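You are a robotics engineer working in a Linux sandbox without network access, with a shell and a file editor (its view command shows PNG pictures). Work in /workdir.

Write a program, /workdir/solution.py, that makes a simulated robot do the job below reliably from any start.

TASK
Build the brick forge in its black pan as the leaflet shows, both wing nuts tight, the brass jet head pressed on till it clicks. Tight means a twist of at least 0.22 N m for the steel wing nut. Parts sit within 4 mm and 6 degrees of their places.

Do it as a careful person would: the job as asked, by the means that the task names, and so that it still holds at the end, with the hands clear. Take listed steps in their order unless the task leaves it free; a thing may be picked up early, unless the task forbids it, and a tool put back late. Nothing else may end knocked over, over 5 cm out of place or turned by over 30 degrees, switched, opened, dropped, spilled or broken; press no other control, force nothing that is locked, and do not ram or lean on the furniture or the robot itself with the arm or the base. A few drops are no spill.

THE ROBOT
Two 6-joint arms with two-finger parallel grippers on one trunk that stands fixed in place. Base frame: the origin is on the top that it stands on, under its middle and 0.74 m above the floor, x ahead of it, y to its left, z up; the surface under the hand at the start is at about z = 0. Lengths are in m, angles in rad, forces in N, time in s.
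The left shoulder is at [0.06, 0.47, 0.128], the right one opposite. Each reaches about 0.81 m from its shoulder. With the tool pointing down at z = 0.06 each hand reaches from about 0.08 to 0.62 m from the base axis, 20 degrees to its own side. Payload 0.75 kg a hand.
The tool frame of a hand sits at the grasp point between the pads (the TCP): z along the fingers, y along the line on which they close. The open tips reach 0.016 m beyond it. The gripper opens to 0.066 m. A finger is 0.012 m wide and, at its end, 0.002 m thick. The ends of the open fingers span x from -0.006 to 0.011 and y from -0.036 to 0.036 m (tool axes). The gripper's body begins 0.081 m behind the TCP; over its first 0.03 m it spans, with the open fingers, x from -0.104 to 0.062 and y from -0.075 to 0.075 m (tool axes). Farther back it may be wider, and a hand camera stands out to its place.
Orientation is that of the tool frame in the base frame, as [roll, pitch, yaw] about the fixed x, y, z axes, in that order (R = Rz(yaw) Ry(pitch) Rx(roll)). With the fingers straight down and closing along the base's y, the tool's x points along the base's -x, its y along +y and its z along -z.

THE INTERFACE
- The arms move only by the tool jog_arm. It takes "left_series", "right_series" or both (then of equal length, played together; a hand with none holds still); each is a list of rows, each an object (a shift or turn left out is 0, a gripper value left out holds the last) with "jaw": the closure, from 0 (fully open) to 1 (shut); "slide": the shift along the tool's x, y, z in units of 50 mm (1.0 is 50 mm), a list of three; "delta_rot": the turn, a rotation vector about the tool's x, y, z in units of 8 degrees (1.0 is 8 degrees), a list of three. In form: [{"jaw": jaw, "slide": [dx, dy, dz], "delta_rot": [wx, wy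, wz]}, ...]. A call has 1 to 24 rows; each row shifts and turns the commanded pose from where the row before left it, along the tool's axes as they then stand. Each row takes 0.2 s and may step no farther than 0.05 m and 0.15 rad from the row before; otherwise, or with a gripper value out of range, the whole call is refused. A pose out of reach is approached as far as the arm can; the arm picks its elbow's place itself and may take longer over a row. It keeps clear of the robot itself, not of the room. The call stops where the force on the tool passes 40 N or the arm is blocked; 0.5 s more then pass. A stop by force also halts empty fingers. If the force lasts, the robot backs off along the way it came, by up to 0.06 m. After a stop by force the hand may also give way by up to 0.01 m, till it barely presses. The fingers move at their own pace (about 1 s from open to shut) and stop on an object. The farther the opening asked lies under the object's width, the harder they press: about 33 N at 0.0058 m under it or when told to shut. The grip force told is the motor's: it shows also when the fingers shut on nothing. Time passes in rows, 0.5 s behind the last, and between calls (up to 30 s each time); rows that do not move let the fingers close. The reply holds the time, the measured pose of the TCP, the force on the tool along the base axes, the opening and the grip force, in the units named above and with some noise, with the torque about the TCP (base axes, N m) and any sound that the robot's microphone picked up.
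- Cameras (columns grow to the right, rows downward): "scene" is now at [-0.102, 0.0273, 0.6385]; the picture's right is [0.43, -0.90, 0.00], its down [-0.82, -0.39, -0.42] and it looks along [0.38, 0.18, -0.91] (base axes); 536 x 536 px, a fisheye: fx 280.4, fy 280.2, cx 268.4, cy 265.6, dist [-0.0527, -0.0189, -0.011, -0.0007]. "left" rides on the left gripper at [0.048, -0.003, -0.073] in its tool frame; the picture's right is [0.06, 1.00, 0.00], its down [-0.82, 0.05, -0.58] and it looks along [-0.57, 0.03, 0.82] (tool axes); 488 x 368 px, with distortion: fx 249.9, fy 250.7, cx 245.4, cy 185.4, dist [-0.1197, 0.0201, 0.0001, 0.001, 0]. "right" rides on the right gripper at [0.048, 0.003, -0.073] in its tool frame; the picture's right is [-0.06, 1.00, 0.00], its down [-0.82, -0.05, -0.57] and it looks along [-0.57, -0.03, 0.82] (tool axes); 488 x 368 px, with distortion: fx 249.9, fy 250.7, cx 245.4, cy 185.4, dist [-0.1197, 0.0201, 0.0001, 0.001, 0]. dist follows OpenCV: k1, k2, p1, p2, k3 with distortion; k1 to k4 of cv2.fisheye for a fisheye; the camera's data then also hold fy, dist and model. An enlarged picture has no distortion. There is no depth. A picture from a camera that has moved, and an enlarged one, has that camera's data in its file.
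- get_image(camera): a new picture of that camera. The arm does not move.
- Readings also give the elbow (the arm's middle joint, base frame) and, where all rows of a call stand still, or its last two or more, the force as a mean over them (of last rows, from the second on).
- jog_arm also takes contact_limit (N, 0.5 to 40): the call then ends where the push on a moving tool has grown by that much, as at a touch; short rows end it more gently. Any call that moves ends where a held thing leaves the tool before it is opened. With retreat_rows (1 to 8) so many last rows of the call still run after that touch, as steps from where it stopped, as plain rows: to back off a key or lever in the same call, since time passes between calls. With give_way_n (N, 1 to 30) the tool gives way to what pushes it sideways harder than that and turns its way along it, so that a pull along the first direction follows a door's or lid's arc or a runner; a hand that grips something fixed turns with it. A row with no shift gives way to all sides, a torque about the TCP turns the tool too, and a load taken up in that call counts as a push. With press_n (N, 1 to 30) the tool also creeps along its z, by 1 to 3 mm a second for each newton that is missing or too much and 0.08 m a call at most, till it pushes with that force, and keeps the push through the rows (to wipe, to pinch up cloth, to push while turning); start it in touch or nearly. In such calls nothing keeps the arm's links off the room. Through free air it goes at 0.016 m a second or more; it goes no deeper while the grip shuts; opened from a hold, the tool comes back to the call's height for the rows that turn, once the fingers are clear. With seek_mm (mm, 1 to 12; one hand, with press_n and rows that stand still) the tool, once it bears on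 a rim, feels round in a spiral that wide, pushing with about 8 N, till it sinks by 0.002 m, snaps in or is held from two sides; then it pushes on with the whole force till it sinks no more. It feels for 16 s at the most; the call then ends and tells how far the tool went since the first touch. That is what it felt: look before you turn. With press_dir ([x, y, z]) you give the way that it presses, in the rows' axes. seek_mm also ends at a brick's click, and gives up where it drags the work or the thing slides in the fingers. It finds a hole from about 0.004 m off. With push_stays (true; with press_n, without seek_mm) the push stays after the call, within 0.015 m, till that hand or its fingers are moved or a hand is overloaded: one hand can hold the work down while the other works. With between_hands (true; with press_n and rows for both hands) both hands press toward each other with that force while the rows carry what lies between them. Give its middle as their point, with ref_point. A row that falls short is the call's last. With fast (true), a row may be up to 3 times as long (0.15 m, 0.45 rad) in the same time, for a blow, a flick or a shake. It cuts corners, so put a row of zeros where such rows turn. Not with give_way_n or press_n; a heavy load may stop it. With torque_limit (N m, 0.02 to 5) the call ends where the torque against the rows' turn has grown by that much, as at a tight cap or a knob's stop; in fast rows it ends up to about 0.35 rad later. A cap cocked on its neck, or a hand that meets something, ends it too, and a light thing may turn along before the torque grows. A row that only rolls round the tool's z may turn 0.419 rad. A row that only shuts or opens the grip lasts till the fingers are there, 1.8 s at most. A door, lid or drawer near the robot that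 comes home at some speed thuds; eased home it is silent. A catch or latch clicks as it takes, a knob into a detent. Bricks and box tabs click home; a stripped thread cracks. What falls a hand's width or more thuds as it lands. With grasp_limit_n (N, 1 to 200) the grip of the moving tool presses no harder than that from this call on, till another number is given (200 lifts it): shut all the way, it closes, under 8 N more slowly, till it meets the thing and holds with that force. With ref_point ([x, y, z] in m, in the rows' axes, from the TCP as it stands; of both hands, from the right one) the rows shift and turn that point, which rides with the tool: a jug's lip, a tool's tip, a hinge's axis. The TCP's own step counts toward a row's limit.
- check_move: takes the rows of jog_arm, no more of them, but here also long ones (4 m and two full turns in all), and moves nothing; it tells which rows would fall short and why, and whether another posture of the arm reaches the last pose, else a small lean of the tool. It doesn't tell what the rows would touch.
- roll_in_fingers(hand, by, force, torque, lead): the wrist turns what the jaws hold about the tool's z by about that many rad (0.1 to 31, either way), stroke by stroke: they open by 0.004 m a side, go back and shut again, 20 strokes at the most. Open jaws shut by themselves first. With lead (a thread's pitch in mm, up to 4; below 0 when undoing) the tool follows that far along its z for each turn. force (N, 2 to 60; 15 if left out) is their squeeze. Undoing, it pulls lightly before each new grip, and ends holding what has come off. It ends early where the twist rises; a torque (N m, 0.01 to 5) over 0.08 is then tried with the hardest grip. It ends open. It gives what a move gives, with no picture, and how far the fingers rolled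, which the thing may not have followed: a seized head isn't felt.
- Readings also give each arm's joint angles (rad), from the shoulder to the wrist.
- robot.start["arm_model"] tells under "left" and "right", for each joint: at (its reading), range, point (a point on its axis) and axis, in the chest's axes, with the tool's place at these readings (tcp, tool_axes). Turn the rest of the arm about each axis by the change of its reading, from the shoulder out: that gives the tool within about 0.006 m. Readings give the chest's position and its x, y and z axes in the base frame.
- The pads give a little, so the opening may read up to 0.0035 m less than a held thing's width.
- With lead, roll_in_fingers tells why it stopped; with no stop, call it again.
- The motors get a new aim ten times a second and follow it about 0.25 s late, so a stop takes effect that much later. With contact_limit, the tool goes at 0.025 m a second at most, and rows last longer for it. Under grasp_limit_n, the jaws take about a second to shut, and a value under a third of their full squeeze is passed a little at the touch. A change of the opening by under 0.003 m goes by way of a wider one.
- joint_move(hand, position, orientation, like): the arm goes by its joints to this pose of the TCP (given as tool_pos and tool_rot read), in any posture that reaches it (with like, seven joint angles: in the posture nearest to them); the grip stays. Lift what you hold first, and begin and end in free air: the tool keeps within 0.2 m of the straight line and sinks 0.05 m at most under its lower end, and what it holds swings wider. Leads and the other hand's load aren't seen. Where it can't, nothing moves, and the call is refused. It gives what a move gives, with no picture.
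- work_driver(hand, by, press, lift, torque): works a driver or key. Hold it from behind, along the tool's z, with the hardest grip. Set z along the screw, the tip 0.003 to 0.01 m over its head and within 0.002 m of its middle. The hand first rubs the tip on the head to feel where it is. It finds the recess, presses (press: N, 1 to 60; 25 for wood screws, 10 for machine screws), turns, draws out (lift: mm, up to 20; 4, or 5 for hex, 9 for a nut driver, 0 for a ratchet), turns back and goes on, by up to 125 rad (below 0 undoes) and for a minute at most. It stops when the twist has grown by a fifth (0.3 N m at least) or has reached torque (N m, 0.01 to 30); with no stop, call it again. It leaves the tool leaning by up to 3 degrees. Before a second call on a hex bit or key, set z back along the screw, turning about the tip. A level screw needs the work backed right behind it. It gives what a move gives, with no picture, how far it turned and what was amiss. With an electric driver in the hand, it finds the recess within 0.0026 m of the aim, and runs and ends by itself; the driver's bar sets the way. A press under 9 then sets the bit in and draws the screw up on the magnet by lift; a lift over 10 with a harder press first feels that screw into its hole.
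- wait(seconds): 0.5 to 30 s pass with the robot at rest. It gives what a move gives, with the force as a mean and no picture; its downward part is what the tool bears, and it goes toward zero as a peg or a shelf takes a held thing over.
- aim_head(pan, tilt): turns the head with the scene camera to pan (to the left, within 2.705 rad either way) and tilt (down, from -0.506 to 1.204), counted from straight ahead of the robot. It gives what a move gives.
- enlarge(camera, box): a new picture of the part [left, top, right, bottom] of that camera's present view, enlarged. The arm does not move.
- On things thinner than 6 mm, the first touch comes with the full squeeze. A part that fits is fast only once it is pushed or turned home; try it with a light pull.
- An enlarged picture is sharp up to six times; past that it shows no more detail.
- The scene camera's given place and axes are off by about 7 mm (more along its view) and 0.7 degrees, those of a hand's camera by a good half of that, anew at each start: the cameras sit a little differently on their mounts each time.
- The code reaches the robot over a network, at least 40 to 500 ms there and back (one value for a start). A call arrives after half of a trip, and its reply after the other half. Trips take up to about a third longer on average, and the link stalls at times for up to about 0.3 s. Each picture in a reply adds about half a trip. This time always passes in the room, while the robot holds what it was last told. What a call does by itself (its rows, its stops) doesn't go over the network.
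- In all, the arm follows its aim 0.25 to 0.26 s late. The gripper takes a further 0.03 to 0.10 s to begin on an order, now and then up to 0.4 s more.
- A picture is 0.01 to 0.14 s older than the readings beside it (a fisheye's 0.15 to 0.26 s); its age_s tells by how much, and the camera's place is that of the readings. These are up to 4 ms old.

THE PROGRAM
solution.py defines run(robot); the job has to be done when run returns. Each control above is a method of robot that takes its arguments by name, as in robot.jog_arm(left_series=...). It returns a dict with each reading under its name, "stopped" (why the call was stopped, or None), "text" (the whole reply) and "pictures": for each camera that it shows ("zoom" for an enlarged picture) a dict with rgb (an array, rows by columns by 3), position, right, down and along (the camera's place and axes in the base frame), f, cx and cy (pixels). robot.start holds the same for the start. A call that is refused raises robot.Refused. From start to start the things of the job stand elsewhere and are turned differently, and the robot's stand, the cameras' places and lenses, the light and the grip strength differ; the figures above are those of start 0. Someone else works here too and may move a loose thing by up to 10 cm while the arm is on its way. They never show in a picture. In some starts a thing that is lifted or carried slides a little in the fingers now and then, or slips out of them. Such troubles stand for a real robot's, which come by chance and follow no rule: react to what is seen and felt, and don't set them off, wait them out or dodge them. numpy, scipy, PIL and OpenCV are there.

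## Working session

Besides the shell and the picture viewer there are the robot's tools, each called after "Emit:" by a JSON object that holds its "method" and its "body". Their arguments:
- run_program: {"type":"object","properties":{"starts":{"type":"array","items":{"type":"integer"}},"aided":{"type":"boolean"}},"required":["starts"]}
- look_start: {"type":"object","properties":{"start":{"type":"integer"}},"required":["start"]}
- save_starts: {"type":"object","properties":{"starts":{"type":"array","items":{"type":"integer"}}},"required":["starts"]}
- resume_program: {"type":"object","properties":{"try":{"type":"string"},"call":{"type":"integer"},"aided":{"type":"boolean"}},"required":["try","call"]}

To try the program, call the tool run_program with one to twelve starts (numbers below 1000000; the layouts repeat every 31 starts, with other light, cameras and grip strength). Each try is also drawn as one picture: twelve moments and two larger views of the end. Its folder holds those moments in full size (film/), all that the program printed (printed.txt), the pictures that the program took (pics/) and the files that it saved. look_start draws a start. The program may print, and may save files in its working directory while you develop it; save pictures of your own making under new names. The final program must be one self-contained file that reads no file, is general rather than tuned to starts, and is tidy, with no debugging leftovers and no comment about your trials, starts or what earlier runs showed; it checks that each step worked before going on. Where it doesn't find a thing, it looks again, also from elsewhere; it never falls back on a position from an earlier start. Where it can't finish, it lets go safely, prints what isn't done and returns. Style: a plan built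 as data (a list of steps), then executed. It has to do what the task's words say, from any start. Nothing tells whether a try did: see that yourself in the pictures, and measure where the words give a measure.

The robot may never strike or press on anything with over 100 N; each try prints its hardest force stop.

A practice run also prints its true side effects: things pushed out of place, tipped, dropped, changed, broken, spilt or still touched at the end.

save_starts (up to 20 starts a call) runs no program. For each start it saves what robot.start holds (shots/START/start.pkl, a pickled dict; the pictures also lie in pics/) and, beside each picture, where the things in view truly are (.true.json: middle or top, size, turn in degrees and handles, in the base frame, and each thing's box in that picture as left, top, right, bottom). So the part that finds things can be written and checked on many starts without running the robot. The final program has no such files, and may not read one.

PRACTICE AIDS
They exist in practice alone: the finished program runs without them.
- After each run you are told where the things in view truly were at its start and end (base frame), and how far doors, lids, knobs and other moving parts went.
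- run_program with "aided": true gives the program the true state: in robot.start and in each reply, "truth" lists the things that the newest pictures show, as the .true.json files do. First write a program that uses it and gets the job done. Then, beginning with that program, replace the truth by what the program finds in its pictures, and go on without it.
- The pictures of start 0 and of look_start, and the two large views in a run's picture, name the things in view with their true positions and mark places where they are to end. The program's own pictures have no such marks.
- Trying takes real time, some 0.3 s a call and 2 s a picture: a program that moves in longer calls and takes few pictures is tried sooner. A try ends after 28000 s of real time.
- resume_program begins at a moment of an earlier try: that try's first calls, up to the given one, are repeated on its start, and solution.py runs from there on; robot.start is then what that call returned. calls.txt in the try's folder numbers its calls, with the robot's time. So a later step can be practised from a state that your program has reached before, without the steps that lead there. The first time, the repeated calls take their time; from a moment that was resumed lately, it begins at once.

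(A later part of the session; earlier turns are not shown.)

```bash
cd /workdir; cat src/p3_arm.py src/p4_world.py src/p5_route.py
```

```text
# ---------------------------------------------------------------- arms

UPPER_ARM, FOREARM, HAND = np.array([0.06, 0, 0.3]), 0.3, 0.2
LIMITS = np.array([[-3.0, -1.7, 0.45, -2.9, 0.25, -2.98], [3.0, 1.15, 3.0, 2.9, 2.14, 2.98]])
JOINT_AXES = np.array([Z, Y, Y, Z, Y, Z])
LINKS = np.array([0 * Z, UPPER_ARM, 0 * Z, FOREARM * Z, 0 * Z, HAND * Z])
OPEN = 0.066


def forward(side, q):
    """Frames of the six joints and of the tool for joint angles q (one set or a stack)."""
    frames, T = [], pose(p=SHOULDERS[side])
    for axis, link, angle in zip(JOINT_AXES, LINKS, np.moveaxis(q, -1, 0)):
        frames.append(T @ turn(axis, angle))
        T = frames[-1] @ pose(p=link)
    return frames + [T]


def backward(side, T):
    """Joint angles for tool poses; out of reach, the elbow comes out straight and so beyond LIMITS."""
    wrist = T[..., :3, 3] - HAND * T[..., :3, 2] - SHOULDERS[side]
    waist = np.arctan2(wrist[..., 1], wrist[..., 0])
    d, upper = np.linalg.norm(wrist, axis=-1), np.linalg.norm(UPPER_ARM)
    slope = np.arccos(wrist[..., 2] / d)
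    shoulder = slope - np.arccos(np.clip((upper ** 2 + d ** 2 - FOREARM ** 2) / (2 * upper * d), -1, 1))
    forearm = slope + np.arccos(np.clip((FOREARM ** 2 + d ** 2 - upper ** 2) / (2 * FOREARM * d), -1, 1))
    shoulder = shoulder - np.arctan2(UPPER_ARM[0], UPPER_ARM[2])
    R = (inv(turn(Z, waist) @ turn(Y, forearm)) @ T)[..., :3, :3]
    return np.stack([waist, shoulder, forearm - shoulder, np.arctan2(R[..., 1, 2], R[..., 0, 2]),
                     np.arccos(np.clip(R[..., 2, 2], -1, 1)), np.arctan2(R[..., 2, 1], -R[..., 2, 0])], -1)


def screws(frames, about):
    """Shift of the point about, and turn, for a unit turn of each joint (one column each)."""
    axes = np.array([frame[:3, :3] @ axis for frame, axis in zip(frames, JOINT_AXES)])
    return np.vstack([np.cross(axes, about - np.array(frames)[:6, :3, 3]).T, axes.T])


def gravity(side, q, load):
    """Torque of the weight about each joint (N m)."""
    f = forward(side, q)
    p = [frame[..., :3, 3] for frame in f]
    masses = ((1, 0.8, 0.35 * p[1] + 0.65 * p[2]), (2, 0.75, (p[2] + p[4]) / 2), (4, 0.75, 0.55 * p[4] + 0.45 * p[6]), (5, load, p[6]))
    return np.stack([sum((np.cross(at - p[j], -9.81 * mass * Z) * (f[j][..., :3, :3] @ JOINT_AXES[j])).sum(-1)
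                         for link, mass, at in masses if link >= j) for j in range(6)], -1)


class Arm:
    """Moves one arm by its joints, making up for their sag and for the dead band of their friction."""

    SAG = np.array([0, -0.15, -0.13, -0.5, -0.5, 0]) * DEG          # per N m
    BAND = np.array([0.15, 0.05, 0.05, 0.06, 0.17, 0.12]) * DEG
    BAND_PER_LOAD = np.array([0, 0.095, 0.07, 0, 0, 0]) * DEG       # per N m
    GRAIN = np.array([4, 4, 6, 12, 10, 18]) * 1e-4                  # smaller errors are lost in the readings
    TRUST = np.array([8, 8, 8, 0.7, 0.7, 0.7])                      # in the tool's readings against the joints'
    SENSE = dict(left=np.array([-1, 1, 1, -1, 1, -1]), right=np.ones(6))

    def __init__(self, robot, side):
        self.robot, self.side, self.load, self.clicked = robot, side, 0.0, False
        self.read(robot.start)
        self.command, self.way, self.bias, self.synced = self.q.copy(), np.zeros(6), np.zeros(6), True

    def read(self, reply):
        def get(name):
            return np.array(reply[f'{self.side}_{name}'])

        q = get('joint angles')[[0, 1, 3, 4, 5, 6]] * self.SENSE[self.side]
        frames, told = forward(self.side, q), Rotation.from_euler('xyz', get('tool_rot')).as_matrix()
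        miss = np.r_[get('tool_pos') - frames[-1][:3, 3], rotvec(told @ frames[-1][:3, :3].T)]
        J = screws(frames, get('tool_pos')) * self.TRUST[:, None]
        self.q = q + np.linalg.solve(J.T @ J + np.eye(6), J.T @ (self.TRUST * miss))
        self.opening, self.force, self.torque = float(get('opening')), get('contact_force'), get('torque')
        self.reply, self.clicked = reply, self.clicked or any(word in str(reply.get('heard')) for word in ('snap', 'click'))

    def rest(self, seconds=0.5):
        self.read(self.robot.wait(seconds=seconds))

    def lag(self, q, way):
        """How far the command has to lie beyond q for joints that move the given way."""
        torque = gravity(self.side, q, self.load)
        return self.SAG * torque + way * (self.BAND + self.BAND_PER_LOAD * np.abs(torque))

    def rows_to(self, commands):
        """The rows, 0.2 s each, that take the command through these joint angles."""
        rows = []
        for command in commands:
            ends = forward(self.side, np.array([self.command, command]))[-1]
            step = untwist(inv(ends[0]) @ ends[1])
            pieces = int(max(np.linalg.norm(step[:3]) / 0.044, np.linalg.norm(step[3:]) / 0.135)) + 1
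            Ts = forward(self.side, np.linspace(self.command, command, pieces + 1))[-1]
            rows += [dict(slide=(step[:3] / 0.05).tolist(), delta_rot=(step[3:] / (8 * DEG)).tolist())
                     for step in map(untwist, inv(Ts[:-1]) @ Ts[1:])]
            self.command = command
        return rows

    def rows_to_hold(self):
        """Rows that take the command back to the middle of the dead band, so that shaking does not move the joints on."""
        surplus, self.way = self.lag(self.q, self.way) - self.lag(self.q, 0), np.zeros(6)
        return self.rows_to([self.command - surplus]) if surplus.any() else []

    def jog(self, rows, **options):
        """Plays rows; returns why they stopped early, or None.  After a stop, the robot's command can only be guessed."""
        for first in range(0, len(rows), 24):
            try:
                self.read(self.robot.jog_arm(**{f'{self.side}_series': rows[first:first + 24]}, **options))
                stopped = self.reply['stopped'] or ('short of reach' if 'out of reach' in self.reply['text'] else None)
            except self.robot.Refused as refusal:
                stopped = f'refused ({refusal})'
            if stopped:
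                self.command, self.way, self.bias, self.synced = self.q + self.lag(self.q, 0), np.zeros(6), np.zeros(6), False
                return stopped
        return None

    def sync(self):
        """Makes the guessed command the robot's own.  The hand has to be in free air."""
        if not self.synced:
            self.command, self.bias, self.synced = self.q + self.lag(self.q, self.way), np.zeros(6), True
            T = forward(self.side, self.command)[-1]
            self.read(self.robot.joint_move(hand=self.side, position=T[:3, 3].tolist(),
                                            orientation=Rotation.from_matrix(T[:3, :3]).as_euler('xyz').tolist(),
                                            like=list(self.reply[f'{self.side}_joint angles'])))

    def roll(self, angle, step=0.4, **options):
        """Turns the last joint alone; above zero it tightens."""
        rows, count = self.rows_to_hold(), int(abs(angle) / step) + 1
        self.command = self.command + np.r_[np.zeros(5), angle]
        return self.jog(rows + [dict(delta_rot=[0, 0, float(angle / count / (8 * DEG))])] * count, **options)

    def follow(self, qs, free=True, **options):
        """Leads the joints through qs.  In free air, what they then fall short by corrects the next move."""
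        start, aim, aims, ways = self.q, self.q, [], []
        for q in qs:
            moves = np.abs(q - aim) > self.GRAIN
            self.way, aim = np.where(moves, np.sign(q - aim), self.way), np.where(moves, q, aim)
            aims.append(aim)
            ways.append(self.way)
        lags = self.lag(np.array(aims), np.array(ways))
        stopped = self.jog(self.rows_to(aims + lags + self.bias), **options)
        if free and not stopped:
            self.bias += (0.9 if np.abs(aim - start).max() > 0.15 else 0.55) * (aim - self.q)
        return stopped

    def grip(self, opening, **options):
        self.jog(self.rows_to_hold() + [dict(jaw=float(np.clip(1 - opening / OPEN, 0, 1)))], **options)


# ---------------------------------------------------------------- what is believed about the world

PARTS = {'pan': 'pan', 'leaflet': 'leaflet', 'roof': 'roof', 'first wall': 'wall', 'second wall': 'wall', 'back wall': 'back',
         'tile': 'tile', 'door': 'door', 'jet head': 'jet', 'tube': 'tube', 'first nut': 'nut', 'second nut': 'nut'}
DRIFT = spread(1.0, 0.15)       # of a hand, beyond what its joint offsets and flex explain
FIT_FLOOR = spread(0.2, 0.12)   # error that all edges of one fit have in common


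def view_pose(picture):
    return View(None, picture).told


class World:
    """Kalman filter with six numbers for each part, camera and kind of arm error."""

    def __init__(self, robot):
        self.robot = robot
        self.arms = {side: Arm(robot, side) for side in SHOULDERS}
        self.mounts = {side: inv(forward(side, arm.q)[-1]) @ view_pose(robot.start['pictures'][side])
                       for side, arm in self.arms.items()}
        priors = {'scene': spread(np.array([7, 7, 12]), 0.7), **{name: spread(1, 1) for name in PARTS}}
        for side in self.arms:
            priors.update({(side, 'offset'): np.eye(6) * (1.3 * DEG) ** 2, (side, 'flex'): np.eye(6) * (0.12 * DEG) ** 2,
                           (side, 'base'): spread(0.6, 0.01), (side, 'drift'): DRIFT, side: spread(3.5, 0.4)})
        self.slot = {key: slice(6 * i, 6 * i + 6) for i, key in enumerate(priors)}
        self.x, self.P = np.zeros(6 * len(priors)), np.zeros((6 * len(priors),) * 2)
        for key, prior in priors.items():
            self.P[self.slot[key], self.slot[key]] = prior
        self.poses, self.holder = {}, {}    # a held part's pose is kept in its tool's frame
        self.settled = {side: forward(side, arm.q)[-1] for side, arm in self.arms.items()}
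        self.head = None

    def value(self, *key):
        return self.x[self.slot[key if len(key) > 1 else key[0]]]

    def own(self, key, block):
        J = np.zeros((6, len(self.x)))
        J[:, self.slot[key]] = block
        return J

    def age(self, side):
        """Lets the hand's drift fade and its doubt grow with the way that the hand has gone."""
        now, k = forward(side, self.arms[side].q)[-1], self.slot[side, 'drift']
        step = untwist(inv(self.settled[side]) @ now)
        keep = np.exp(-np.linalg.norm(step[:3]) / 0.4 - np.linalg.norm(step[3:]) / 4)
        self.x[k] *= keep
        self.P[k] *= keep
        self.P[:, k] *= keep
        self.P[k, k] += (1 - keep ** 2) * DRIFT
        self.settled[side] = now

    def links(self, side):
        arm = self.arms[side]
        torque = gravity(side, arm.q, arm.load)
        return forward(side, arm.q + self.value(side, 'offset') + self.value(side, 'flex') * torque), torque

    def tool_frame(self, side):
        """The tool's true pose, and how the filter's numbers move it."""
        self.age(side)
        (*joints, T), torque = self.links(side)
        drift = self.value(side, 'drift') + self.value(side, 'base')
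        T = pose(rot(drift[3:]) @ T[:3, :3], T[:3, 3] + drift[:3])
        S = screws(joints, 0 * Z)
        return T, (self.own((side, 'offset'), S) + self.own((side, 'flex'), S * torque)
                   + sum(self.own((side, kind), adjoint(pose(p=T[:3, 3]))) for kind in ('drift', 'base')))

    def frame(self, key):
        """Pose and Jacobian of a part or a camera."""
        if key == 'scene':
            side, local = None, self.head @ twist(self.value(key))
        elif key in self.arms:
            side, local = key, self.mounts[key] @ twist(self.value(key))
        else:
            side, local = self.holder.get(key), self.poses[key]
        parent, J = self.tool_frame(side) if side else (np.eye(4), 0)
        return parent @ local, J + self.own(key, adjoint(parent @ local))

    def at(self, name):
        return self.frame(name)[0]

    def tool(self, side):
        return self.tool_frame(side)[0]

    def joints(self, side, T):
        """The joint readings at which the tool truly stands at T."""
        drift = self.value(side, 'drift') + self.value(side, 'base')
        q = backward(side, pose(rot(-drift[3:]) @ T[..., :3, :3], T[..., :3, 3] - drift[:3]))
        return q - self.value(side, 'offset') - self.value(side, 'flex') * gravity(side, q, self.arms[side].load)

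    def update(self, H, information, pull):
        PH = self.P @ H.T
        gain = PH @ np.linalg.inv(np.eye(len(H)) + information @ H @ PH)
        self.x += gain @ pull
        self.P -= gain @ information @ PH.T
        self.P = (self.P + self.P.T) / 2
        for name in self.poses:
            self.poses[name] = self.poses[name] @ twist(self.value(name))
            self.x[self.slot[name]] = 0

    def loosen(self, key, covariance):
        self.P[self.slot[key], self.slot[key]] += covariance

    def put(self, name, T, covariance):
        """Starts afresh on where a part is."""
        k = self.slot[name]
        self.poses[name], self.P[k], self.P[:, k] = T, 0, 0
        self.holder.pop(name, None)
        self.loosen(name, covariance)

    def forget(self, name):
        self.poses.pop(name, None)
        self.holder.pop(name, None)

    def hand_over(self, name, side):
        """The part rides with this hand from now on, or with none."""
        T = self.at(name)
        tool, J = self.tool_frame(side or self.holder.pop(name))
        F = np.eye(len(self.x))
        F[self.slot[name]] += (-1 if side else 1) * adjoint(inv(T)) @ J
        self.P = F @ self.P @ F.T
        self.poses[name] = inv(tool) @ T if side else T
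        if side:
            self.holder[name] = side

    def seat(self, name, base, place, covariance):
        """Starts afresh on where a part is, from its place on the part base."""
        B, J = self.frame(base)
        F = np.eye(len(self.x))
        F[self.slot[name]] = adjoint(inv(B @ place)) @ J
        self.put(name, B @ place, covariance)
        self.P = F @ self.P @ F.T
        self.loosen(name, covariance)

    def hand_solids(self, side, camera=None):
        T, half = self.tool(side), self.arms[side].opening / 2
        return [(T @ shift(y=s * half), FINGERS[s]) for s in FINGERS] + [(T, PALM + (LENS if camera != side else []))]

    def arm_solids(self, side, camera=None):
        links = self.links(side)[0]
        return self.hand_solids(side, camera) + [(links[1] @ turn(Y, 0.2), LINK), (links[2], LINK)]

    def part_solids(self, but=()):
        """All that stands on the table, but for the parts named."""
        fixtures = [(np.eye(4), TRUNK)] + ([(self.at('pan'), HOLDER)] if 'pan' in self.poses else [])
        return fixtures + [(self.at(name), SHAPES[PARTS[name]]) for name in self.poses if name not in but]

    def scene(self, camera, but=()):
        return ([(self.poses.get('pan', shift(x=0.38)), TABLE)] + self.part_solids(but)
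                + [group for side in self.arms for group in self.arm_solids(side, camera)])

    def picture(self, camera, frame):
        view = View(camera, self.robot.enlarge(camera=camera, box=[int(round(v)) for v in frame])['pictures']['zoom'])
        if camera == 'scene':
            self.head = view.told
        view.T = self.at(camera)
        return view

    def measure(self, view, name, need=0.5):
        """Fits a part in a view and learns from it.  Returns the Fit, or None where the part is hidden."""
        (view.T, JC), (T, J) = self.frame(view.camera), self.frame(name)
        H = adjoint(inv(T)) @ (J - JC)
        fit = view.fit(T, SHAPES[PARTS[name]], self.scene(view.camera, [name]), H @ self.P @ H.T + FIT_FLOOR)
        if fit and fit.share >= need:
            self.learn(H, fit)
        return fit

    def learn(self, H, fit):
        damping = np.linalg.inv(np.eye(6) + fit.information @ FIT_FLOOR)
        self.update(H, damping @ fit.information, damping @ fit.pull)


# ---------------------------------------------------------------- clearance and routes

DOWN = turn(Y, np.pi)


def tool_pose(p, yaw=0.0, lean=0.0):
    """Fingers down and closing across the heading yaw; a lean above zero points them along that heading."""
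    return pose(p=p) @ turn(Z, yaw) @ turn(Y, -lean) @ DOWN


def within_reach(side, Ts):
    q = backward(side, Ts)
    return ((q > LIMITS[0]) & (q < LIMITS[1])).all(-1)


def eased(side, Ts):
    """The tool poses, where need be leaned away from the shoulder by the least angle that brings them within reach."""
    outward = unit((Ts[..., :3, 3] - SHOULDERS[side]) * (1, 1, 0))
    result, due = Ts, ~within_reach(side, Ts)
    for lean in np.arange(1, 9) * 1.5 * DEG if due.any() else ():
        leaned = pose(rot(lean * np.cross(outward, Z)) @ Ts[..., :3, :3], Ts[..., :3, 3])
        helps = due & within_reach(side, leaned)
        result, due = np.where(helps[..., None, None], leaned, result), due & ~helps
    return result


def line(A, B, step=0.02, swing=0.1):
    """Poses from A (left out) straight to B."""
    shift_by, turn_by = B[:3, 3] - A[:3, 3], rotvec(B[:3, :3] @ A[:3, :3].T)
    count = int(max(np.linalg.norm(shift_by) / step, np.linalg.norm(turn_by) / swing)) + 1
    u = np.arange(1, count + 1)[:, None] / count
    return pose(rot(u * turn_by) @ A[:3, :3], A[:3, 3] + u * shift_by)


def clearance(Ts, points, obstacles, horizon=0.03):
    """For each pose, the least gap between the points carried with it and the obstacles."""
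    gaps, middle = np.full((len(Ts), len(points)), horizon), points.mean(0)
    reach = np.linalg.norm(points - middle, axis=1).max() + horizon
    for T, solids in obstacles:
        local = inv(T) @ Ts
        low = np.min([solid.middle - solid.half for solid in solids], 0)[:, None] - horizon
        high = np.max([solid.middle + solid.half for solid in solids], 0)[:, None] + horizon
        centres = (local[:, :3, :3] @ middle + local[:, :3, 3]).T
        near = np.flatnonzero(np.linalg.norm(centres - centres.clip(low, high), axis=0) < reach)
        cloud = local[near, :3, :3] @ points.T + local[near, :3, 3:]
        i, j = np.nonzero(((cloud > low) & (cloud < high)).all(1))
        cloud = np.ascontiguousarray(cloud[i, :, j].T)
        for solid in solids if len(i) else ():
            k = np.flatnonzero((np.abs(cloud - solid.middle[:, None]) < solid.half[:, None] + horizon).all(0))
            gaps[near[i[k]], j[k]] = np.minimum(gaps[near[i[k]], j[k]], solid.gap(cloud[:, k]))
    return gaps.min(1)


class Terrain:
    """Height of what stands on the table, widened by a margin."""

    CELL, CORNER, CELLS = 0.003, np.array([-0.3, -0.81]), (400, 540)

    def __init__(self, obstacles, margin):
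        heights = np.zeros(self.CELLS, np.float32)
        for T, solids in obstacles:
            for solid in solids:
                cells = self.cells(apply(T, solid.edges[:2].reshape(-1, 3)))
                i, j = np.mgrid[tuple(slice(a, b + 1) for a, b in zip(cells.min(0), cells.max(0)))].reshape(2, -1)
                planes = solid.planes @ inv(T)
                upward = np.where(np.abs(planes[:, 2]) < 1e-6, 1e-6, planes[:, 2])
                levels = (0.002 - (np.c_[i, j] * self.CELL + self.CORNER) @ planes[:, :2].T - planes[:, 3]) / upward
                top, bottom = levels[:, upward > 0].min(1), levels[:, upward < 0].max(1)
                heights[i, j] = np.maximum(heights[i, j], np.where(top > bottom, top - 0.002, 0))
        width = 2 * round(margin / self.CELL) + 1
        self.heights = cv2.dilate(heights, cv2.getStructuringElement(cv2.MORPH_ELLIPSE, (width, width)))

    def cells(self, points):
        return np.rint((points[..., :2] - self.CORNER) / self.CELL).astype(int).clip(0, np.array(self.CELLS) - 1)

    def headroom(self, Ts, points):
        """For each pose, how far the points carried with it could sink before they touch."""
        cloud = apply(Ts, points)
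        cells = self.cells(cloud)
        return (cloud[..., 2] - self.heights[cells[..., 0], cells[..., 1]]).min(-1)


def to_polar(side, T):
    """The wrist's bearing, distance and height from the shoulder; the tool's yaw from that bearing, its lean and roll."""
    x, y, z = T[:3, 3] - HAND * T[:3, 2] - SHOULDERS[side]
    yaw, pitch, roll = Rotation.from_matrix((T @ DOWN)[:3, :3]).as_euler('ZYX')
    return np.array([np.arctan2(y, x), np.hypot(x, y), z, wrap(yaw - np.arctan2(y, x)), pitch, roll])


def from_polar(side, v):
    bearing, distance, z, yaw, pitch, roll = v.T
    wrist = SHOULDERS[side] + np.c_[distance * np.cos(bearing), distance * np.sin(bearing), z]
    return pose(Rotation.from_euler('ZYX', np.c_[yaw + bearing, pitch, roll]).as_matrix(), wrist) @ DOWN @ shift(z=HAND)


def routes(side, A, B, points, terrain, margin, cruise=0.0, detours=60):
    """Yields ever better routes that lead the points from A to B over the terrain: three legs of tool poses each.

    The legs go up, across and down.  The way across is the direct one or a detour, and height costs extra.
    It keeps the points at least at the height cruise where the arm can reach that high.
    """
    a, b = to_polar(side, A), to_polar(side, B)
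    scale, random, best = np.array([0.45, 1, 0, 0.12, 0.25, 0.25]), np.random.default_rng(0), np.inf
    for attempt in range(detours + 1):
        share = np.sort(random.uniform(0.1, 0.9, (attempt and 1 + attempt % 2, 1)), 0)
        vias = a + share * (b - a)
        vias[:, :2] += random.normal(0, (0.15, 0.07), (len(vias), 2))
        vias[:, 3] += random.normal(0, 0.3, len(vias)) * (b[3] - a[3])
        corners = [a, *vias, b]
        v = np.vstack([a] + [np.linspace(p, q, int(np.linalg.norm((q - p) * scale) / 0.012) + 2)[1:]
                             for p, q in zip(corners, corners[1:])])
        if len(v) > best or v[:, 1].min() < 0.12:
            continue
        v[:, 2] = 0
        Ts = from_polar(side, v)
        ground = -apply(Ts, points)[..., 2].min(1)
        ceiling = np.sqrt(np.maximum(0.597 ** 2 - v[:, 1] ** 2, 0))
        need = np.maximum(margin - terrain.headroom(Ts, points), np.minimum(ground + cruise, ceiling))
        need[[0, -1]] = np.maximum(need[[0, -1]], (a[2], b[2]))
        steps = np.arange(len(v))
        v[:, 2] = (need - 0.012 * np.maximum(np.abs(steps[:, None] - steps) - 1, 0)).max(1)
        hull = np.minimum(np.maximum.accumulate(v[:, 2]), np.maximum.accumulate(v[::-1, 2])[::-1])
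        v[:, 2] = np.maximum(need, np.minimum(hull, ceiling))
        Ts = from_polar(side, v)
        cost = len(v) + (0 if cruise else np.sum(v[:, 2] - ground) / 0.05)
        if cost < best and within_reach(side, Ts).all() and np.abs(np.diff(backward(side, Ts), axis=0)).max() < 1:
            best = cost
            yield [line(A, Ts[0]), Ts[1:], line(Ts[-1], B)]
```

```bash
cd /workdir; cat src/p6_find.py; sed -n 1,270p src/p7_job.py
```

```text
# ---------------------------------------------------------------- finding parts by their colours

def colour_masks(F):
    """Which pixels could show which colour, from their features less those of the table."""
    bright, warm, yellow = F[..., 0], F[..., 1], F[..., 1] - 1.9 * F[..., 2]
    dark, pale = (bright < -0.4) & (warm < 0.2), (bright > -0.35) & (warm < -0.25)
    masks = dict(wood=(np.abs(warm) < 0.17) & (bright > -0.35), orange=(warm > 0.22) & (yellow < 0.3), brass=yellow > 0.25,
                 steel=warm < -0.22, white=pale, paper=pale)
    return np.array([masks.get(colour, dark) for colour in COLOURS])


def samples(solids, count=160):
    """Points just inside the surface of a shape, and the numbers of their colours."""
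    step = np.sqrt(max(np.prod(np.sort(solid.half)[1:]) for solid in solids)) / 5
    rows = [(solid.middle + (point - solid.middle) * np.maximum(1 - 0.0015 / solid.half, 0), list(COLOURS).index(solid.paint))
            for solid in solids for point in solid.skin(step)]
    return tuple(map(np.array, zip(*(rows[i] for i in np.random.default_rng(0).permutation(len(rows))[:count]))))


SAMPLES = {kind: samples(solids) for kind, solids in SHAPES.items()}


class Clues:
    """What the colours of a view tell beyond the things of the scene that are known already."""

    def __init__(self, view, scene):
        self.view, self.grid = view, np.stack(np.mgrid[1:view.size[1]:3, 1:view.size[0]:3][::-1], -1)
        self.depth, owner, expected = self.cast(scene)
        F, self.table = features(cv2.GaussianBlur(view.rgb, (0, 0), 0.7)), owner == id(TABLE[0])
        self.seen = colour_masks(F - np.median(F[self.table] if self.table.any() else F[0], 0))
        self.seen[:, [0, -1]] = self.seen[:, :, [0, -1]] = False        # the rim stands for all beyond the picture
        self.bare = self.seen[0] & self.table
        self.votes = np.where(self.seen, 1, np.where(self.bare, -1.5, -0.3)).astype(np.float32)
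        self.discount(expected, owner == 0)

    def cast(self, scene):
        return (cv2.resize(found.reshape(self.grid.shape[:2] + (-1,)).astype(float), self.view.size, interpolation=cv2.INTER_NEAREST)
                for found in self.view.cast(self.grid.reshape(-1, 2), scene))

    def discount(self, expected, anything=False):
        """Takes the votes from pixels whose colour is as expected."""
        known = colour_masks(expected - features(COLOURS['wood'])) | np.isnan(expected[..., 0]) | anything
        self.votes[self.seen & np.array([cv2.dilate(mask.astype(np.uint8), np.ones((7, 7))) for mask in known], bool)] = 0

    def add(self, T, solids):
        """Takes one more thing as known."""
        depth, _, expected = self.cast([(T, solids)])
        self.discount(np.where((depth < self.depth)[..., None], expected, features(COLOURS['wood'])))
        self.depth = np.minimum(depth, self.depth)

    def lookup(self, Ts, points):
        """Rows and columns at which points carried with each pose would show, and whether nothing hides them."""
        cloud = apply(Ts, points)
        columns, rows = np.moveaxis(np.rint(self.view.project(cloud)).clip(0, self.view.size - 1).astype(int), -1, 0)
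        return rows, columns, self.depth[rows, columns] > np.linalg.norm(cloud - self.view.T[:3, 3], axis=-1) - 0.008

    def support(self, Ts, kind, count=None):
        """For each pose, the mean vote for a thing of this kind there: 1 if all of it shows, 0 if it is hidden."""
        points, colours = (field[:count] for field in SAMPLES[kind])
        rows, columns, shown = self.lookup(Ts, points)
        votes = self.votes[colours, rows, columns] * shown
        return votes.sum(-1) / np.where(votes == 0, 0.3, 1).sum(-1)

    def vacant(self, T, kind):
        """Whether the bare table shows where this thing should hide it."""
        rows, columns, shown = self.lookup(T, SAMPLES[kind][0])
        return (self.bare[rows, columns] & shown).mean() > (0.55 if kind == 'nut' else 0.25)

    def sightings(self, kind, spots, yaws, count=4):
        """The best distinct poses, with their support, of a thing that stands on one of the spots."""
        colour, middle = np.bincount(SAMPLES[kind][1]).argmax(), min(SHAPES[kind][0].middle[2], 0.02)
        width = int(self.view.f * SHAPES[kind][0].reach / self.depth.min(initial=0.6, where=self.table)) + 2
        pixels = self.view.project(spots + middle * Z)
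        spots, (columns, rows) = spots[self.view.inside(pixels, 0)], pixels[self.view.inside(pixels, 0)].astype(int).T
        spots = spots[cv2.blur(self.votes[colour].clip(0), (width, width))[rows, columns] > 0.06]
        rough = np.max([self.support(pose(rot(yaw * Z), spots), kind, 20) for yaw in yaws[::4]], 0)
        spots = spots[np.argsort(-rough)[:min(400, (rough > 0.05).sum())]]
        Ts = np.array([pose(rot(yaw * Z), spots) for yaw in yaws])
        support, Ts, found = np.array([self.support(row, kind) for row in Ts]).ravel(), Ts.reshape(-1, 4, 4), []
        while len(found) < count and len(Ts) and support.max() > 0.2:
            best = Ts[support.argmax()]
            found.append((support.max(), best))
            turned = np.abs(Ts[:, :3, 0] @ best[:3, 1])
            support = np.where((np.linalg.norm(Ts[:, :3, 3] - best[:3, 3], axis=1) < 0.012) & (turned < 0.3), 0, support)
        return found

# ---------------------------------------------------------------- looking

HOVER = 0.06
PARKED = {side: tool_pose(p + (0.22, 0.04 * np.sign(p[1]), 0.19), np.sign(p[1]) * 0.18) for side, p in SHOULDERS.items()}
# Where a hand searches from: its distance from the shoulder, and its bearing, yaw and lean toward the middle (degrees).
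LOOKOUTS = [[(0.52, 28, 85, 20)], [(0.25, 0, 0, 0), (0.44, 10, 70, 0), (0.44, 40, 20, 0), (0.3, 70, 100, 0)]]
SIGHTED = spread(np.array([5, 5, 0.2]), np.array([0.1, 0.1, 6]))
NUDGED = spread(np.array([3, 3, 0.2]), np.array([0.1, 0.1, 3]))
PROPPED = spread(3, 7)
SLIDE = spread(np.array([4, 0.2, 4]), np.array([0.7, 5, 1.0]))
YAWS = {kind: np.arange(*degrees) * DEG for kind, degrees in dict(
    brick=(0, 180, 7.5), tube=(0, 1), jet=(0, 1), pan=(-30, 31, 5), leaflet=(-30, 31, 3)).items()}


class Eyes:
    """Keeps the belief about the world up to date."""

    def __init__(self, robot):
        self.robot, self.world = robot, World(robot)
        self.arms, self.lens = self.world.arms, robot.start['pictures']['scene']
        self.frames = {side: (0, 0, *np.shape(robot.start['pictures'][side]['rgb'])[1::-1]) for side in self.arms}
        self.placed = []

    def loose(self):
        return [name for name in self.world.poses if name not in self.placed and name not in self.world.holder]

    def missing(self):
        return [name for name in PARTS if name not in self.world.poses]

    def scene_view(self, points, least=90):
        """An enlarged picture of the scene camera that holds these points."""
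        lens, Q = self.lens, apply(inv(self.world.at('scene')), points)
        angle = np.arctan2(np.hypot(Q[:, 0], Q[:, 1]), Q[:, 2])
        radius = lens['f'] * angle * np.polyval(np.r_[lens['dist'][::-1], 1], angle ** 2)
        pixels = unit(Q[:, :2]) * radius[:, None] + (lens['cx'], lens['cy'])
        middle, half = (pixels.max(0) + pixels.min(0)) / 2, max(np.ptp(pixels, axis=0).max() + 12, least) / 2
        return self.world.picture('scene', np.r_[middle - half, middle + half])

    def table_views(self):
        return [self.scene_view(np.array(list(itertools.product(xs, ys, (0, 0.09)))))
                for xs in ((0.27, 0.68), (-0.04, 0.3)) for ys in ((0.14, 0.59), (-0.25, 0.25), (-0.59, -0.14))]

    def hand_view(self, side):
        return self.world.picture(side, self.frames[side])

    def outline(self, names):
        return np.vstack([apply(self.world.at(name), solid.edges[0]) for name in names for solid in SHAPES[PARTS[name]]])

    def study(self, view, names):
        """Measures the named parts in a view; returns the fits of those that show."""
        fits = {name: self.world.measure(view, name) for name in names}
        return {name: fit for name, fit in fits.items() if fit}

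    def look(self, side, name, also=()):
        """Looks at a part with this hand's camera and the scene camera.  Tells whether it is where expected."""
        names = [other for other in self.placed if other != name] + [name]
        fits = [self.study(self.hand_view(side), names).get(name),
                self.study(self.scene_view(self.outline([name, *also])), names).get(name)]
        return sum(fit.count * (fit.share - 0.5) for fit in fits if fit) > 0

    def expect(self, side, name):
        """Looks at a loose part, and forgets its place if it is not there."""
        if not self.look(side, name):
            self.world.forget(name)
            raise Trouble(f'the {name} is not where it should be')

    def vacated(self, names):
        """Those of the named things in whose place the scene camera sees the bare table."""
        if not names:
            return []
        clues = Clues(self.scene_view(self.outline(names)), self.world.scene('scene', names))
        gone = [name for name in names if clues.vacant(self.world.at(name), PARTS[name])]
        return gone if len(names) == 1 else [name for name in gone if self.vacated([name])]

    def spots(self):
        """Points of the table, or of the holder's plate, where a thing may stand."""
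        grid = np.mgrid[-0.09:0.74:0.004, -0.64:0.64:0.004].reshape(2, -1).T
        terrain = Terrain([(self.world.at('pan'), HOLDER[:1])] if 'pan' in self.world.poses else [], 0)
        return np.c_[grid, terrain.heights[tuple(terrain.cells(grid).T)]]

    def find(self, names, views):
        """Searches the views for things whose place is not known, wherever they may stand."""
        world, spots = self.world, self.spots()
        for view in views:
            view.T = world.at(view.camera)
        sources = [Clues(view, world.scene(view.camera)) for view in views] if names else []
        for name in names:
            kind, best = PARTS[name], (1.0 if name == 'leaflet' else 1.28, None, None)
            found = [(*sighting, clues) for clues in sources
                     for sighting in clues.sightings(kind, spots, YAWS.get(kind, YAWS['brick']))]
            for _, T, clues in sorted(found, key=lambda row: -row[0])[:8]:
                world.put(name, T, SIGHTED)
                fit = world.measure(clues.view, name, need=np.inf)
                if fit and fit.share > 0.5:
                    T = T @ twist(fit.motion)
                    best = max(best, (fit.share + clues.support(T, kind), T, clues.view), key=lambda row: row[0])
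                world.forget(name)
            _, T, view = best
            if view:
                height = spots[np.linalg.norm(spots[:, :2] - T[:2, 3], axis=1).argmin(), 2]
                world.put(name, planar(*T[:2, 3], heading(T), height), SIGHTED)
                world.measure(view, name)
                for clues in sources:
                    clues.view.T = world.at(clues.view.camera)
                    clues.add(world.at(name), SHAPES[kind])


# ---------------------------------------------------------------- moving

class Mover(Eyes):
    """Moves the hands, with what they hold, by the belief about the world."""

    def obstacles(self, but=()):
        return self.world.part_solids(but) + ([(self.world.at('pan'), SHED)] if 'pan' in self.world.poses else [])

    def held(self, side):
        return [name for name, holder in self.world.holder.items() if holder == side]

    def carried_points(self, side):
        return np.vstack([finger_points(self.arms[side].opening), PALM_SKIN]
                         + [apply(self.world.poses[name], SKINS[PARTS[name]]) for name in self.held(side)])

    def follow(self, side, Ts, **options):
        stopped = self.arms[side].follow(self.world.joints(side, Ts), **options)
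        if stopped:
            raise Trouble(f'the {side} arm was {stopped}')

    def move(self, side, goal, step, **options):
        self.follow(side, line(self.world.tool(side), eased(side, goal), step), **options)

    def travel(self, side, goal, margin=0.015):
        """Takes the hand, and what it holds, over and around everything to the tool pose goal."""
        arm = self.arms[side]
        arm.sync()
        if not within_reach(side, self.world.tool(side)):
            arm.follow([arm.q.clip(LIMITS[0] + 0.08, LIMITS[1] - 0.08)])
        held, start = self.held(side), self.world.tool(side)
        obstacles = self.obstacles(held) + self.world.hand_solids(OTHER[side])
        for room in (margin, margin / 2):
            found = list(routes(side, start, eased(side, goal), self.carried_points(side), Terrain(obstacles, room), room,
                                cruise=0 if held else 0.15))
            if found:
                break
        else:
            raise Trouble(f'no way for the {side} hand')
        up, across, down = found[-1]
        stride = 1 if room < margin else 2 if held else 3
        for leg in (up, across[::-stride][::-1], down):
            if np.abs(leg[-1] - self.world.tool(side)).max() > 0.004 or len(leg) > 2:
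                self.follow(side, leg)

    def park(self, side):
        if np.linalg.norm(self.world.tool(side)[:3, 3] - PARKED[side][:3, 3]) > 0.06:
            self.travel(side, PARKED[side], margin=0.03)

    def foot(self, side):
        """Points in the tool's frame that matter most when the hand goes down: the held part's foot, or the fingertips."""
        for name in self.held(side):
            x, y, _ = SHAPES[PARTS[name]][0].half
            return apply(self.world.poses[name], [(a * x, b * y, 0) for a in (-0.8, 0.8) for b in (-0.8, 0.8)])
        return np.array([(x, y, 0.01) for x in (-0.02, 0.02) for y in (-0.02, 0.02)])

    def miss(self, side, goal):
        """How far the foot is from its place at the tool pose goal; height counts less."""
        foot = self.foot(side)
        return np.linalg.norm((apply(goal, foot) - apply(self.world.tool(side), foot)) * (1, 1, 0.3), axis=1).max()

    def nudge(self, side, goal, free=True):
        """A short move of the foot toward goal with the least travel of the joints, sparing the sticky shoulder."""
        arm, T, frames = self.arms[side], self.world.tool(side), self.world.links(side)[0]
        here, there = apply(T, self.foot(side)), apply(goal, self.foot(side))
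        weights = np.r_[np.tile((0.5, 0.5, 0.3), 4), np.full(3, 0.06)]
        A = weights[:, None] * np.vstack([screws(frames, p)[:3] for p in here] + [screws(frames, 0 * Z)[3:]])
        b = weights * np.r_[(there - here).ravel(), rotvec(goal[:3, :3] @ T[:3, :3].T)]
        damping = np.full(6, 0.02 ** 2)
        change = np.linalg.solve(A.T @ A + np.diag(damping), A.T @ b)
        if -0.3 * DEG < change[1] * arm.way[1] < 0:
            damping[1] = 1e3
            change = np.linalg.solve(A.T @ A + np.diag(damping), A.T @ b)
        rows = int(np.abs(there - here).max() / 0.003) + 1
        stopped = arm.follow(np.linspace(arm.q, arm.q + change, rows + 1)[1:], free)
        if stopped:
            raise Trouble(f'the {side} arm was {stopped}')

    def bring(self, side, goal, tolerance, tries=8):
        """Moves the tool straight to goal and corrects it until the foot is there."""
        goal = eased(side, goal)
        if np.abs(goal - self.world.tool(side)).max() > 0.012:
            self.move(side, goal, 0.01)
        for _ in range(tries):
            if self.miss(side, goal) < tolerance:
                return
            self.nudge(side, goal)

    def look_from(self, side, p, yaw, lean=0.0):
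        """A picture of the hand's camera from high over the table, or None where the hand cannot get there."""
        self.park(OTHER[side])
        goal = tool_pose(p, yaw, lean)
        if not within_reach(side, goal) or clearance(goal[None], self.carried_points(side), self.obstacles())[0] < 0.025:
            return None
        self.travel(side, goal, margin=0.03)
        return self.hand_view(side)

    def calibrate(self, side):
        """Learns the errors of an arm and its camera from looks at the pan."""
        centre = self.world.at('pan')[:3, 3]
        bearing = np.arctan2(*(centre - SHOULDERS[side])[1::-1])
        for swing, lean in ((-70, 0), (0, 15), (70, 0)):
            yaw = bearing + swing * DEG
            view = self.look_from(side, centre - rot(bearing * Z) @ X * 0.09 - rot(yaw * Z) @ X * 0.07 + 0.2 * Z, yaw, lean * DEG)
            if view:
                self.study(view, self.placed)

    def survey(self):
        """Looks over the whole table, with the hands out of the way, for whatever is missing or has moved."""
        for side in self.arms:
            self.park(side)
        for name in self.vacated(self.loose()):
            self.world.forget(name)
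        if self.missing():
            views = self.table_views()
            self.find([name for name in self.missing() if name == 'pan'], views)
            self.find(self.missing(), views)

    def search(self):
        """Looks for what is still missing with the hands' cameras."""
        for lookouts in LOOKOUTS:
            for side, shoulder in SHOULDERS.items():
                for distance, bearing, yaw, lean in lookouts:
                    inward = -np.sign(shoulder[1]) * DEG
                    p = shoulder * (1, 1, 0) + rot(inward * bearing * Z) @ X * distance + 0.21 * Z
                    view = self.look_from(side, p, inward * yaw, lean * DEG) if self.missing() else None
                    if view:
                        self.study(view, self.placed)
                        self.find(self.missing(), [view])


# ---------------------------------------------------------------- picking and setting down

# Width between the pads, height of the TCP over the part's foot, shifts along the part, mass, turns that leave it the same.
Kind = namedtuple('Kind', 'width grip_z shifts mass symmetry')
KINDS = dict(tile=Kind(0.052, 0.026, (0,), 0.2, 2), back=Kind(0.032, 0.075, (0,), 0.25, 2),
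             wall=Kind(0.032, 0.075, (0, -0.008, -0.016), 0.3, 2), door=Kind(0.032, 0.060, (0,), 0.1, 2),
             roof=Kind(0.0284, 0.048, (0,), 0.45, 2), nut=Kind(2 * HUB_R, 0.0195, (0,), 0.03, 2),
             tube=Kind(0.021, 0.097, (0,), 0.1, 12), jet=Kind(0.03, 0.024, (0,), 0.1, 12))
LEANS = np.array([0, 10, 20, 27, 34, 41, -15, -27, -34]) * DEG

# A part of this kind goes to the pose place in the frame of the part base.  It comes by way of lead @ place,
# and would first meet a rim at the height touch over its place.  The hand may lean by the angles leans.
Step = namedtuple('Step', 'title action kind base place lead touch leans', defaults=(None,) * 5 + (LEANS,))
# One way to do a step: the part, the hand, its opening and its pose in the part's frame, and the place with the part's turn.
Task = namedtuple('Task', 'cost name side opening tool base place lead touch')


def cheapest(tasks):
    return min(filter(None, tasks), key=lambda task: task.cost, default=None)


class Job(Mover):
    """Picks parts up and sets them down."""

    def __init__(self, robot):
        super().__init__(robot)
        self.done, self.tried = [], []      # the tasks of the steps done, and those begun for the present one
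        self.turned = {}                    # how far each nut has been turned on its rod

    def grasps(self, step):
        """Tool poses in the part's frame, and their costs."""
        spec = KINDS[step.kind]
        yaws = np.arange(0, 360, 30 if step.kind in ('roof', 'tube', 'jet') else 180) * DEG
```

```bash
cd /workdir; sed -n 271,530p src/p7_job.py
```

```text
        options = list(itertools.product(yaws, step.leans, spec.shifts))
        return (np.array([turn(Z, yaw) @ tool_pose((dx * np.sign(lean), 0, spec.grip_z), 0, lean) for yaw, lean, dx in options]),
                np.array([abs(lean) + (lean < 0) * 0.5 - 15 * dx for _, lean, dx in options]))

    def rate(self, side, Ts, opening, obstacles):
        """Cost of standing at each tool pose: it grows near obstacles and limits, and is infinite at them."""
        q, cost = backward(side, Ts), np.full(len(Ts), np.inf)
        k = np.flatnonzero(within_reach(side, Ts))
        if len(k):
            gap = np.minimum(clearance(Ts[k], finger_points(opening), obstacles, 0.01),
                             clearance(Ts[k], PALM_SKIN, obstacles, 0.016) - 0.006)
            cost[k] = (np.where(gap < 0.001, np.inf, np.maximum(0.01 - gap, 0) * 150)
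                       + np.maximum(0.75 - q[k, 2], 0) * 3 + np.maximum(np.abs(q[k, 5]) - 2.5, 0))
        return cost

    def drawn_out(self, name, source):
        """Where a part at source has to be slid to before it can be lifted: out from under the pan's plate."""
        plate, points = (self.world.at('pan'), SHAPES['pan'][:1]), SKINS[PARTS[name]]
        low = points[apply(source, points)[:, 2] < FLOOR_Z - 0.001]
        over = Terrain([plate], 0.006)
        if not len(low) or Terrain([plate], 0.003).headroom(source, low) > -0.003:
            return source
        others = [(T, [solid for solid in solids if solid is not plate[1][0]]) for T, solids in self.obstacles([name])]
        best = np.inf, source
        for angle in np.arange(0, 360, 15) * DEG:
            Ts = pose(p=np.outer(np.arange(1, 26) * 0.004, rot(angle * Z) @ X)) @ source
            clear = np.flatnonzero(over.headroom(Ts, low) > -0.003)
            if len(clear):
                gap = clearance(Ts[:clear[0] + 1], points, others, 0.01)
                best = min(best, (0.004 * clear[0] - 4 * gap.min() - 4 * gap[-1], Ts[clear[0]]), key=lambda row: row[0])
        return best[1]

    def taking(self, step, name, source, obstacles):
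        """For each hand, the cost of each grasp of the part at the pose source, and the opening to come with."""
        (tools, costs), width, free, found = self.grasps(step), KINDS[step.kind].width, self.drawn_out(name, source), {}
        openings = np.minimum(width + np.array([0.02, 0.008]), OPEN)
        for side in self.arms:
            stops = [source @ tools, eased(side, source @ tools @ shift(z=-HOVER))] + [free @ tools] * (free is not source)
            rates = np.max([[self.rate(side, Ts, opening, obstacles) for opening in openings] for Ts in stops], 0) + [[0], [0.5]]
            again = sum(np.abs(tools - old.tool).max((1, 2)) < 0.2 for old in self.tried if (old.name, old.side) == (name, side))
            found[side] = costs + rates.min(0) + 0.25 * again, openings[rates.argmin(0)]
        return found

    def access(self, name, source, obstacles):
        """Cost of the easiest grasp of the part at the pose source."""
        return min(costs.min() for costs, _ in self.taking(Step('', None, PARTS[name]), name, source, obstacles).values())

    def choose(self, step, name, source):
        """The best Task that takes the part from the pose source to the step's place, or None."""
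        spec, base, tools, tasks = KINDS[step.kind], self.world.at(step.base), self.grasps(step)[0], []
        obstacles, free = self.obstacles([name]), self.drawn_out(name, source)
        for side, (costs, openings) in self.taking(step, name, source, obstacles).items():
            k = np.flatnonzero(np.isfinite(costs))
            for i in range(spec.symmetry if len(k) else 0):
                place = step.place @ turn(Z, 2 * np.pi * i / spec.symmetry)
                there, before = base @ place @ tools[k], base @ step.lead @ place @ tools[k]
                total = costs[k] + np.max([self.rate(side, Ts, spec.width + 0.008, obstacles)
                                           for Ts in (there, before, eased(side, there @ shift(z=-0.04)))], 0)
                tasks += [Task(cost, name, side, openings[j], tools[j], step.base, place, step.lead, step.touch)
                          for cost, j in zip(total, k) if np.isfinite(cost)]
        terrain = Terrain(obstacles, 0.0075) if tasks else None
        for task in sorted(tasks, key=lambda task: task.cost)[:12]:
            points = np.vstack([finger_points(spec.width), PALM_SKIN, apply(inv(task.tool), SKINS[step.kind])])
            if any(routes(task.side, free @ task.tool, base @ task.lead @ task.place @ task.tool, points, terrain, 0.0075)):
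                return task
        return None

    def table_steps(self, name, near, count):
        """Steps that set a part down on roomy spots of the table, those near the given point first."""
        kind, pan = PARTS[name], self.world.at('pan')
        grid = np.mgrid[0.11:0.56:0.03, -0.36:0.37:0.03, 0:np.pi:np.pi / 4].reshape(3, -1).T
        Ts = np.array([planar(*row) for row in grid])
        room = clearance(Ts, SKINS[kind][::3], self.obstacles([name]) + [(pan @ shift(z=-0.02), SHAPES['pan'][:1])], 0.05)
        cost, steps = np.where(room > 0.015, np.linalg.norm(grid[:, :2] - near[:2], axis=1) - 4 * room, np.inf), []
        while len(steps) < count and np.isfinite(cost.min()):
            k = cost.argmin()
            steps.append(Step('', None, kind, 'pan', inv(pan) @ Ts[k], shift(z=0.02), 0.0))
            cost += np.where(np.arange(len(grid)) == k, np.inf, 0.05 * (np.abs(grid - grid[k]).max(1) < 0.07))
        return steps

    def detour(self, name, onward):
        """The best Task that sets the part down elsewhere on the table; its cost includes onward(its new pose)."""
        tasks, source = [], self.world.at(name)
        middles = [self.table_steps(name, np.array([0.2, 0.2 * shoulder[1]]), 14) for shoulder in SHOULDERS.values()]
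        for stop in itertools.chain(*zip(*middles)) if np.isfinite(self.access(name, source, self.obstacles([name]))) else ():
            cost = onward(self.world.at('pan') @ stop.place)
            task = self.choose(stop, name, source) if np.isfinite(cost) else None
            tasks += [task._replace(cost=task.cost + cost)] if task else []
            if len(tasks) == 6:
                break
        return cheapest(tasks)

    def aside(self, name, ghosts=()):
        """The Task that takes a part to where it is easy to pick up again and leaves the ghosts room, or None."""
        obstacles = self.obstacles([name]) + list(ghosts)
        return self.detour(name, lambda T: self.access(name, T, obstacles))

    def preliminary(self, step, name):
        """The Task that has to come first where the step cannot be done, or not well, with the part as it lies."""
        source = self.world.at(name)
        if np.isfinite(self.access(name, source, self.obstacles([name]))):
            return self.detour(name, lambda T: getattr(self.choose(step, name, T), 'cost', np.inf) + 0.3)
        return cheapest(self.aside(other) for other in self.loose() if other != name and PARTS[other] in KINDS
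                        and np.isfinite(self.access(name, source, self.obstacles([name, other]))))

    def fetch(self, step):
        """Picks up a part for the step.  First it may be set down elsewhere, or a neighbour be moved out of the way."""
        for rounds in range(4):
            names = [name for name in self.loose() if PARTS[name] == step.kind]
            direct = cheapest(self.choose(step, name, self.world.at(name)) for name in names)
            if direct and (rounds or direct.cost < 1.6):
                return self.pick(direct)
            task = cheapest([direct] + [self.preliminary(step, name) for name in names])
            if not task:
                break
            if task is direct:
                return self.pick(direct)
            self.set_down(self.pick(task))
        raise Trouble(f'no {step.kind} can be reached' if names else f'no {step.kind} is in sight')

    def pick(self, task):
        world, name, side = self.world, task.name, task.side
        arm, spec = self.arms[side], KINDS[PARTS[name]]
        self.tried.append(task)
        self.park(OTHER[side])
        arm.grip(task.opening)
        self.travel(side, world.at(name) @ task.tool @ shift(z=-HOVER))
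        propped = clearance(world.at(name)[None], SKINS[PARTS[name]], [(world.at('pan'), HOLDER)])[0] < 0.005
        world.loosen(name, PROPPED if propped else NUDGED)
        self.expect(side, name)
        for other in self.vacated([other for other in self.loose() if other != name]):
            raise Trouble(f'the {other} has been moved')
        for back, tolerance in ((0.035, 0.0015), (0, 0.001)):
            self.bring(side, world.at(name) @ task.tool @ shift(z=-back), tolerance)
            fit = self.study(self.hand_view(side), [name]).get(name)
            if not fit or fit.share < 0.55:
                self.expect(side, name)
        source = world.at(name)
        free = self.drawn_out(name, source)
        self.close_on(name, side)
        if free is not source:
            self.move(side, free @ inv(source) @ world.tool(side), 0.003, free=False)
        arm.load = spec.mass
        self.move(side, shift(z=0.015) @ world.tool(side), 0.005)
        self.check_hold(task)
        return task

    def close_on(self, name, side):
        arm = self.arms[side]
        arm.grip(0)
        arm.rest()
        if not self.grips(name, side):
            self.world.forget(name)
            raise Trouble(f'the fingers did not close on the {name}')
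        self.world.hand_over(name, side)
        self.world.loosen(name, spread(1.2, 1.0))

    def grips(self, name, side):
        return -0.005 < self.arms[side].opening - KINDS[PARTS[name]].width < 0.003

    def check_hold(self, task, also=()):
        """Measures anew how the part sits between the pads."""
        name, A = task.name, adjoint(inv(self.world.poses[task.name]))
        self.world.loosen(name, A @ SLIDE @ A.T)
        if not self.grips(name, task.side) or not self.look(task.side, name, also):
            raise Trouble(f'the {name} does not sit in the hand as it did')

    def tool_for(self, task, by=np.eye(4)):
        """The tool pose that has the held part at its place, moved by a motion in the frame of its base."""
        return self.world.at(task.base) @ by @ task.place @ inv(self.world.poses[task.name])

    def offset(self, task):
        """The shift of the part's middle from its place, and the turn, in the axes of the place."""
        middle = shift(*SHAPES[PARTS[task.name]][0].middle)
        error = untwist(inv(self.world.at(task.base) @ task.place @ middle) @ self.world.at(task.name) @ middle)
        return error[:3], error[3:] * (1, 1, KINDS[PARTS[task.name]].symmetry == 2)

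    def lower(self, task, press=0.002):
        """Carries the held part over its place, lines it up and lets it down until it bears."""
        side = task.side
        self.travel(side, self.tool_for(task, task.lead))
        self.check_hold(task, ['pan'])
        self.bring(side, self.tool_for(task, task.lead), 0.002)
        for _ in range(3):
            self.bring(side, self.tool_for(task, shift(z=task.touch + 0.01)), 0.001)
            if not self.look(side, task.name, ['pan']):
                self.check_hold(task, ['pan'])
            self.bring(side, self.tool_for(task, shift(z=task.touch + 0.004)), 0.0006)
            self.move(side, self.tool_for(task, shift(z=-press)), 0.003, free=False)
            if self.offset(task)[0][2] > 0.0015:
                self.move(side, self.tool_for(task, shift(z=-press - 0.003)), 0.003, free=False)
                self.check_hold(task, ['pan'])
            if self.offset(task)[0][2] < 0.0025:
                return
        raise Trouble(f'the {task.name} does not go down into its place')

    def let_go(self, name, side, opening):
        self.arms[side].grip(opening)
        self.arms[side].load = 0
        self.world.hand_over(name, None)

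    def release(self, task):
        self.let_go(task.name, task.side, KINDS[PARTS[task.name]].width + 0.008)
        self.arms[task.side].rest()
        self.world.loosen(task.name, spread(2, 2))
        self.move(task.side, self.world.tool(task.side) @ shift(z=-0.05), 0.008)

    def set_down(self, task):
        """Puts a held part on a spot of the table."""
        self.travel(task.side, self.tool_for(task, task.lead))
        self.check_hold(task)
        self.bring(task.side, self.tool_for(task, shift(z=0.005)), 0.002)
        self.move(task.side, self.tool_for(task, shift(z=-0.003)), 0.002, free=False)
        self.release(task)
        self.world.seat(task.name, task.base, task.place, NUDGED)
        self.expect(task.side, task.name)

    def confirm(self, task):
        """Looks whether the part that was let go sits in its place."""
        if not self.look(task.side, task.name, ['pan']):
            raise Trouble(f'the {task.name} is not seen in its place')
        shifted, turned = map(np.linalg.norm, self.offset(task))
        if shifted > 0.0037 or turned > 5 * DEG:
            raise Trouble(f'the {task.name} is {shifted * 1000:.1f} mm and {turned / DEG:.1f} degrees off its place')

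    def recover(self):
        """After a trouble: frees the hands safely and looks again."""
        for side, arm in self.arms.items():
            arm.rest()
            for name in self.held(side):
                if name in self.placed:
                    self.let_go(name, side, OPEN)
                elif self.grips(name, side):
                    self.put_away(name, side)
                else:
                    self.world.forget(name)
                    arm.load = 0
            if np.linalg.norm(self.world.tool(side)[:3, 3] - PARKED[side][:3, 3]) > 0.06:
                arm.grip(min(arm.opening + 0.008, OPEN))
                back = eased(side, self.world.tool(side) @ shift(z=-0.04))
                if within_reach(side, back):
                    self.move(side, back, 0.008)
        self.survey()

    def put_away(self, name, side):
        """Sets a held part down on the nearest spot of the table that the hand can reach as it holds it."""
        tool, width = inv(self.world.poses[name]), KINDS[PARTS[name]].width
        self.move(side, shift(z=0.01) @ self.world.tool(side), 0.005)
        for stop in self.table_steps(name, self.world.at(name)[:3, 3], 80):
            for place in (stop.place, stop.place @ turn(Z, np.pi)):
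                Ts = self.world.at('pan') @ np.array([place, stop.lead @ place]) @ tool
                if self.rate(side, Ts, width + 0.02, self.obstacles([name])).max() < 0.5:
                    return self.set_down(Task(0, name, side, width, tool, 'pan', place, stop.lead, 0))
        raise Trouble(f'no room for the {name}')
```

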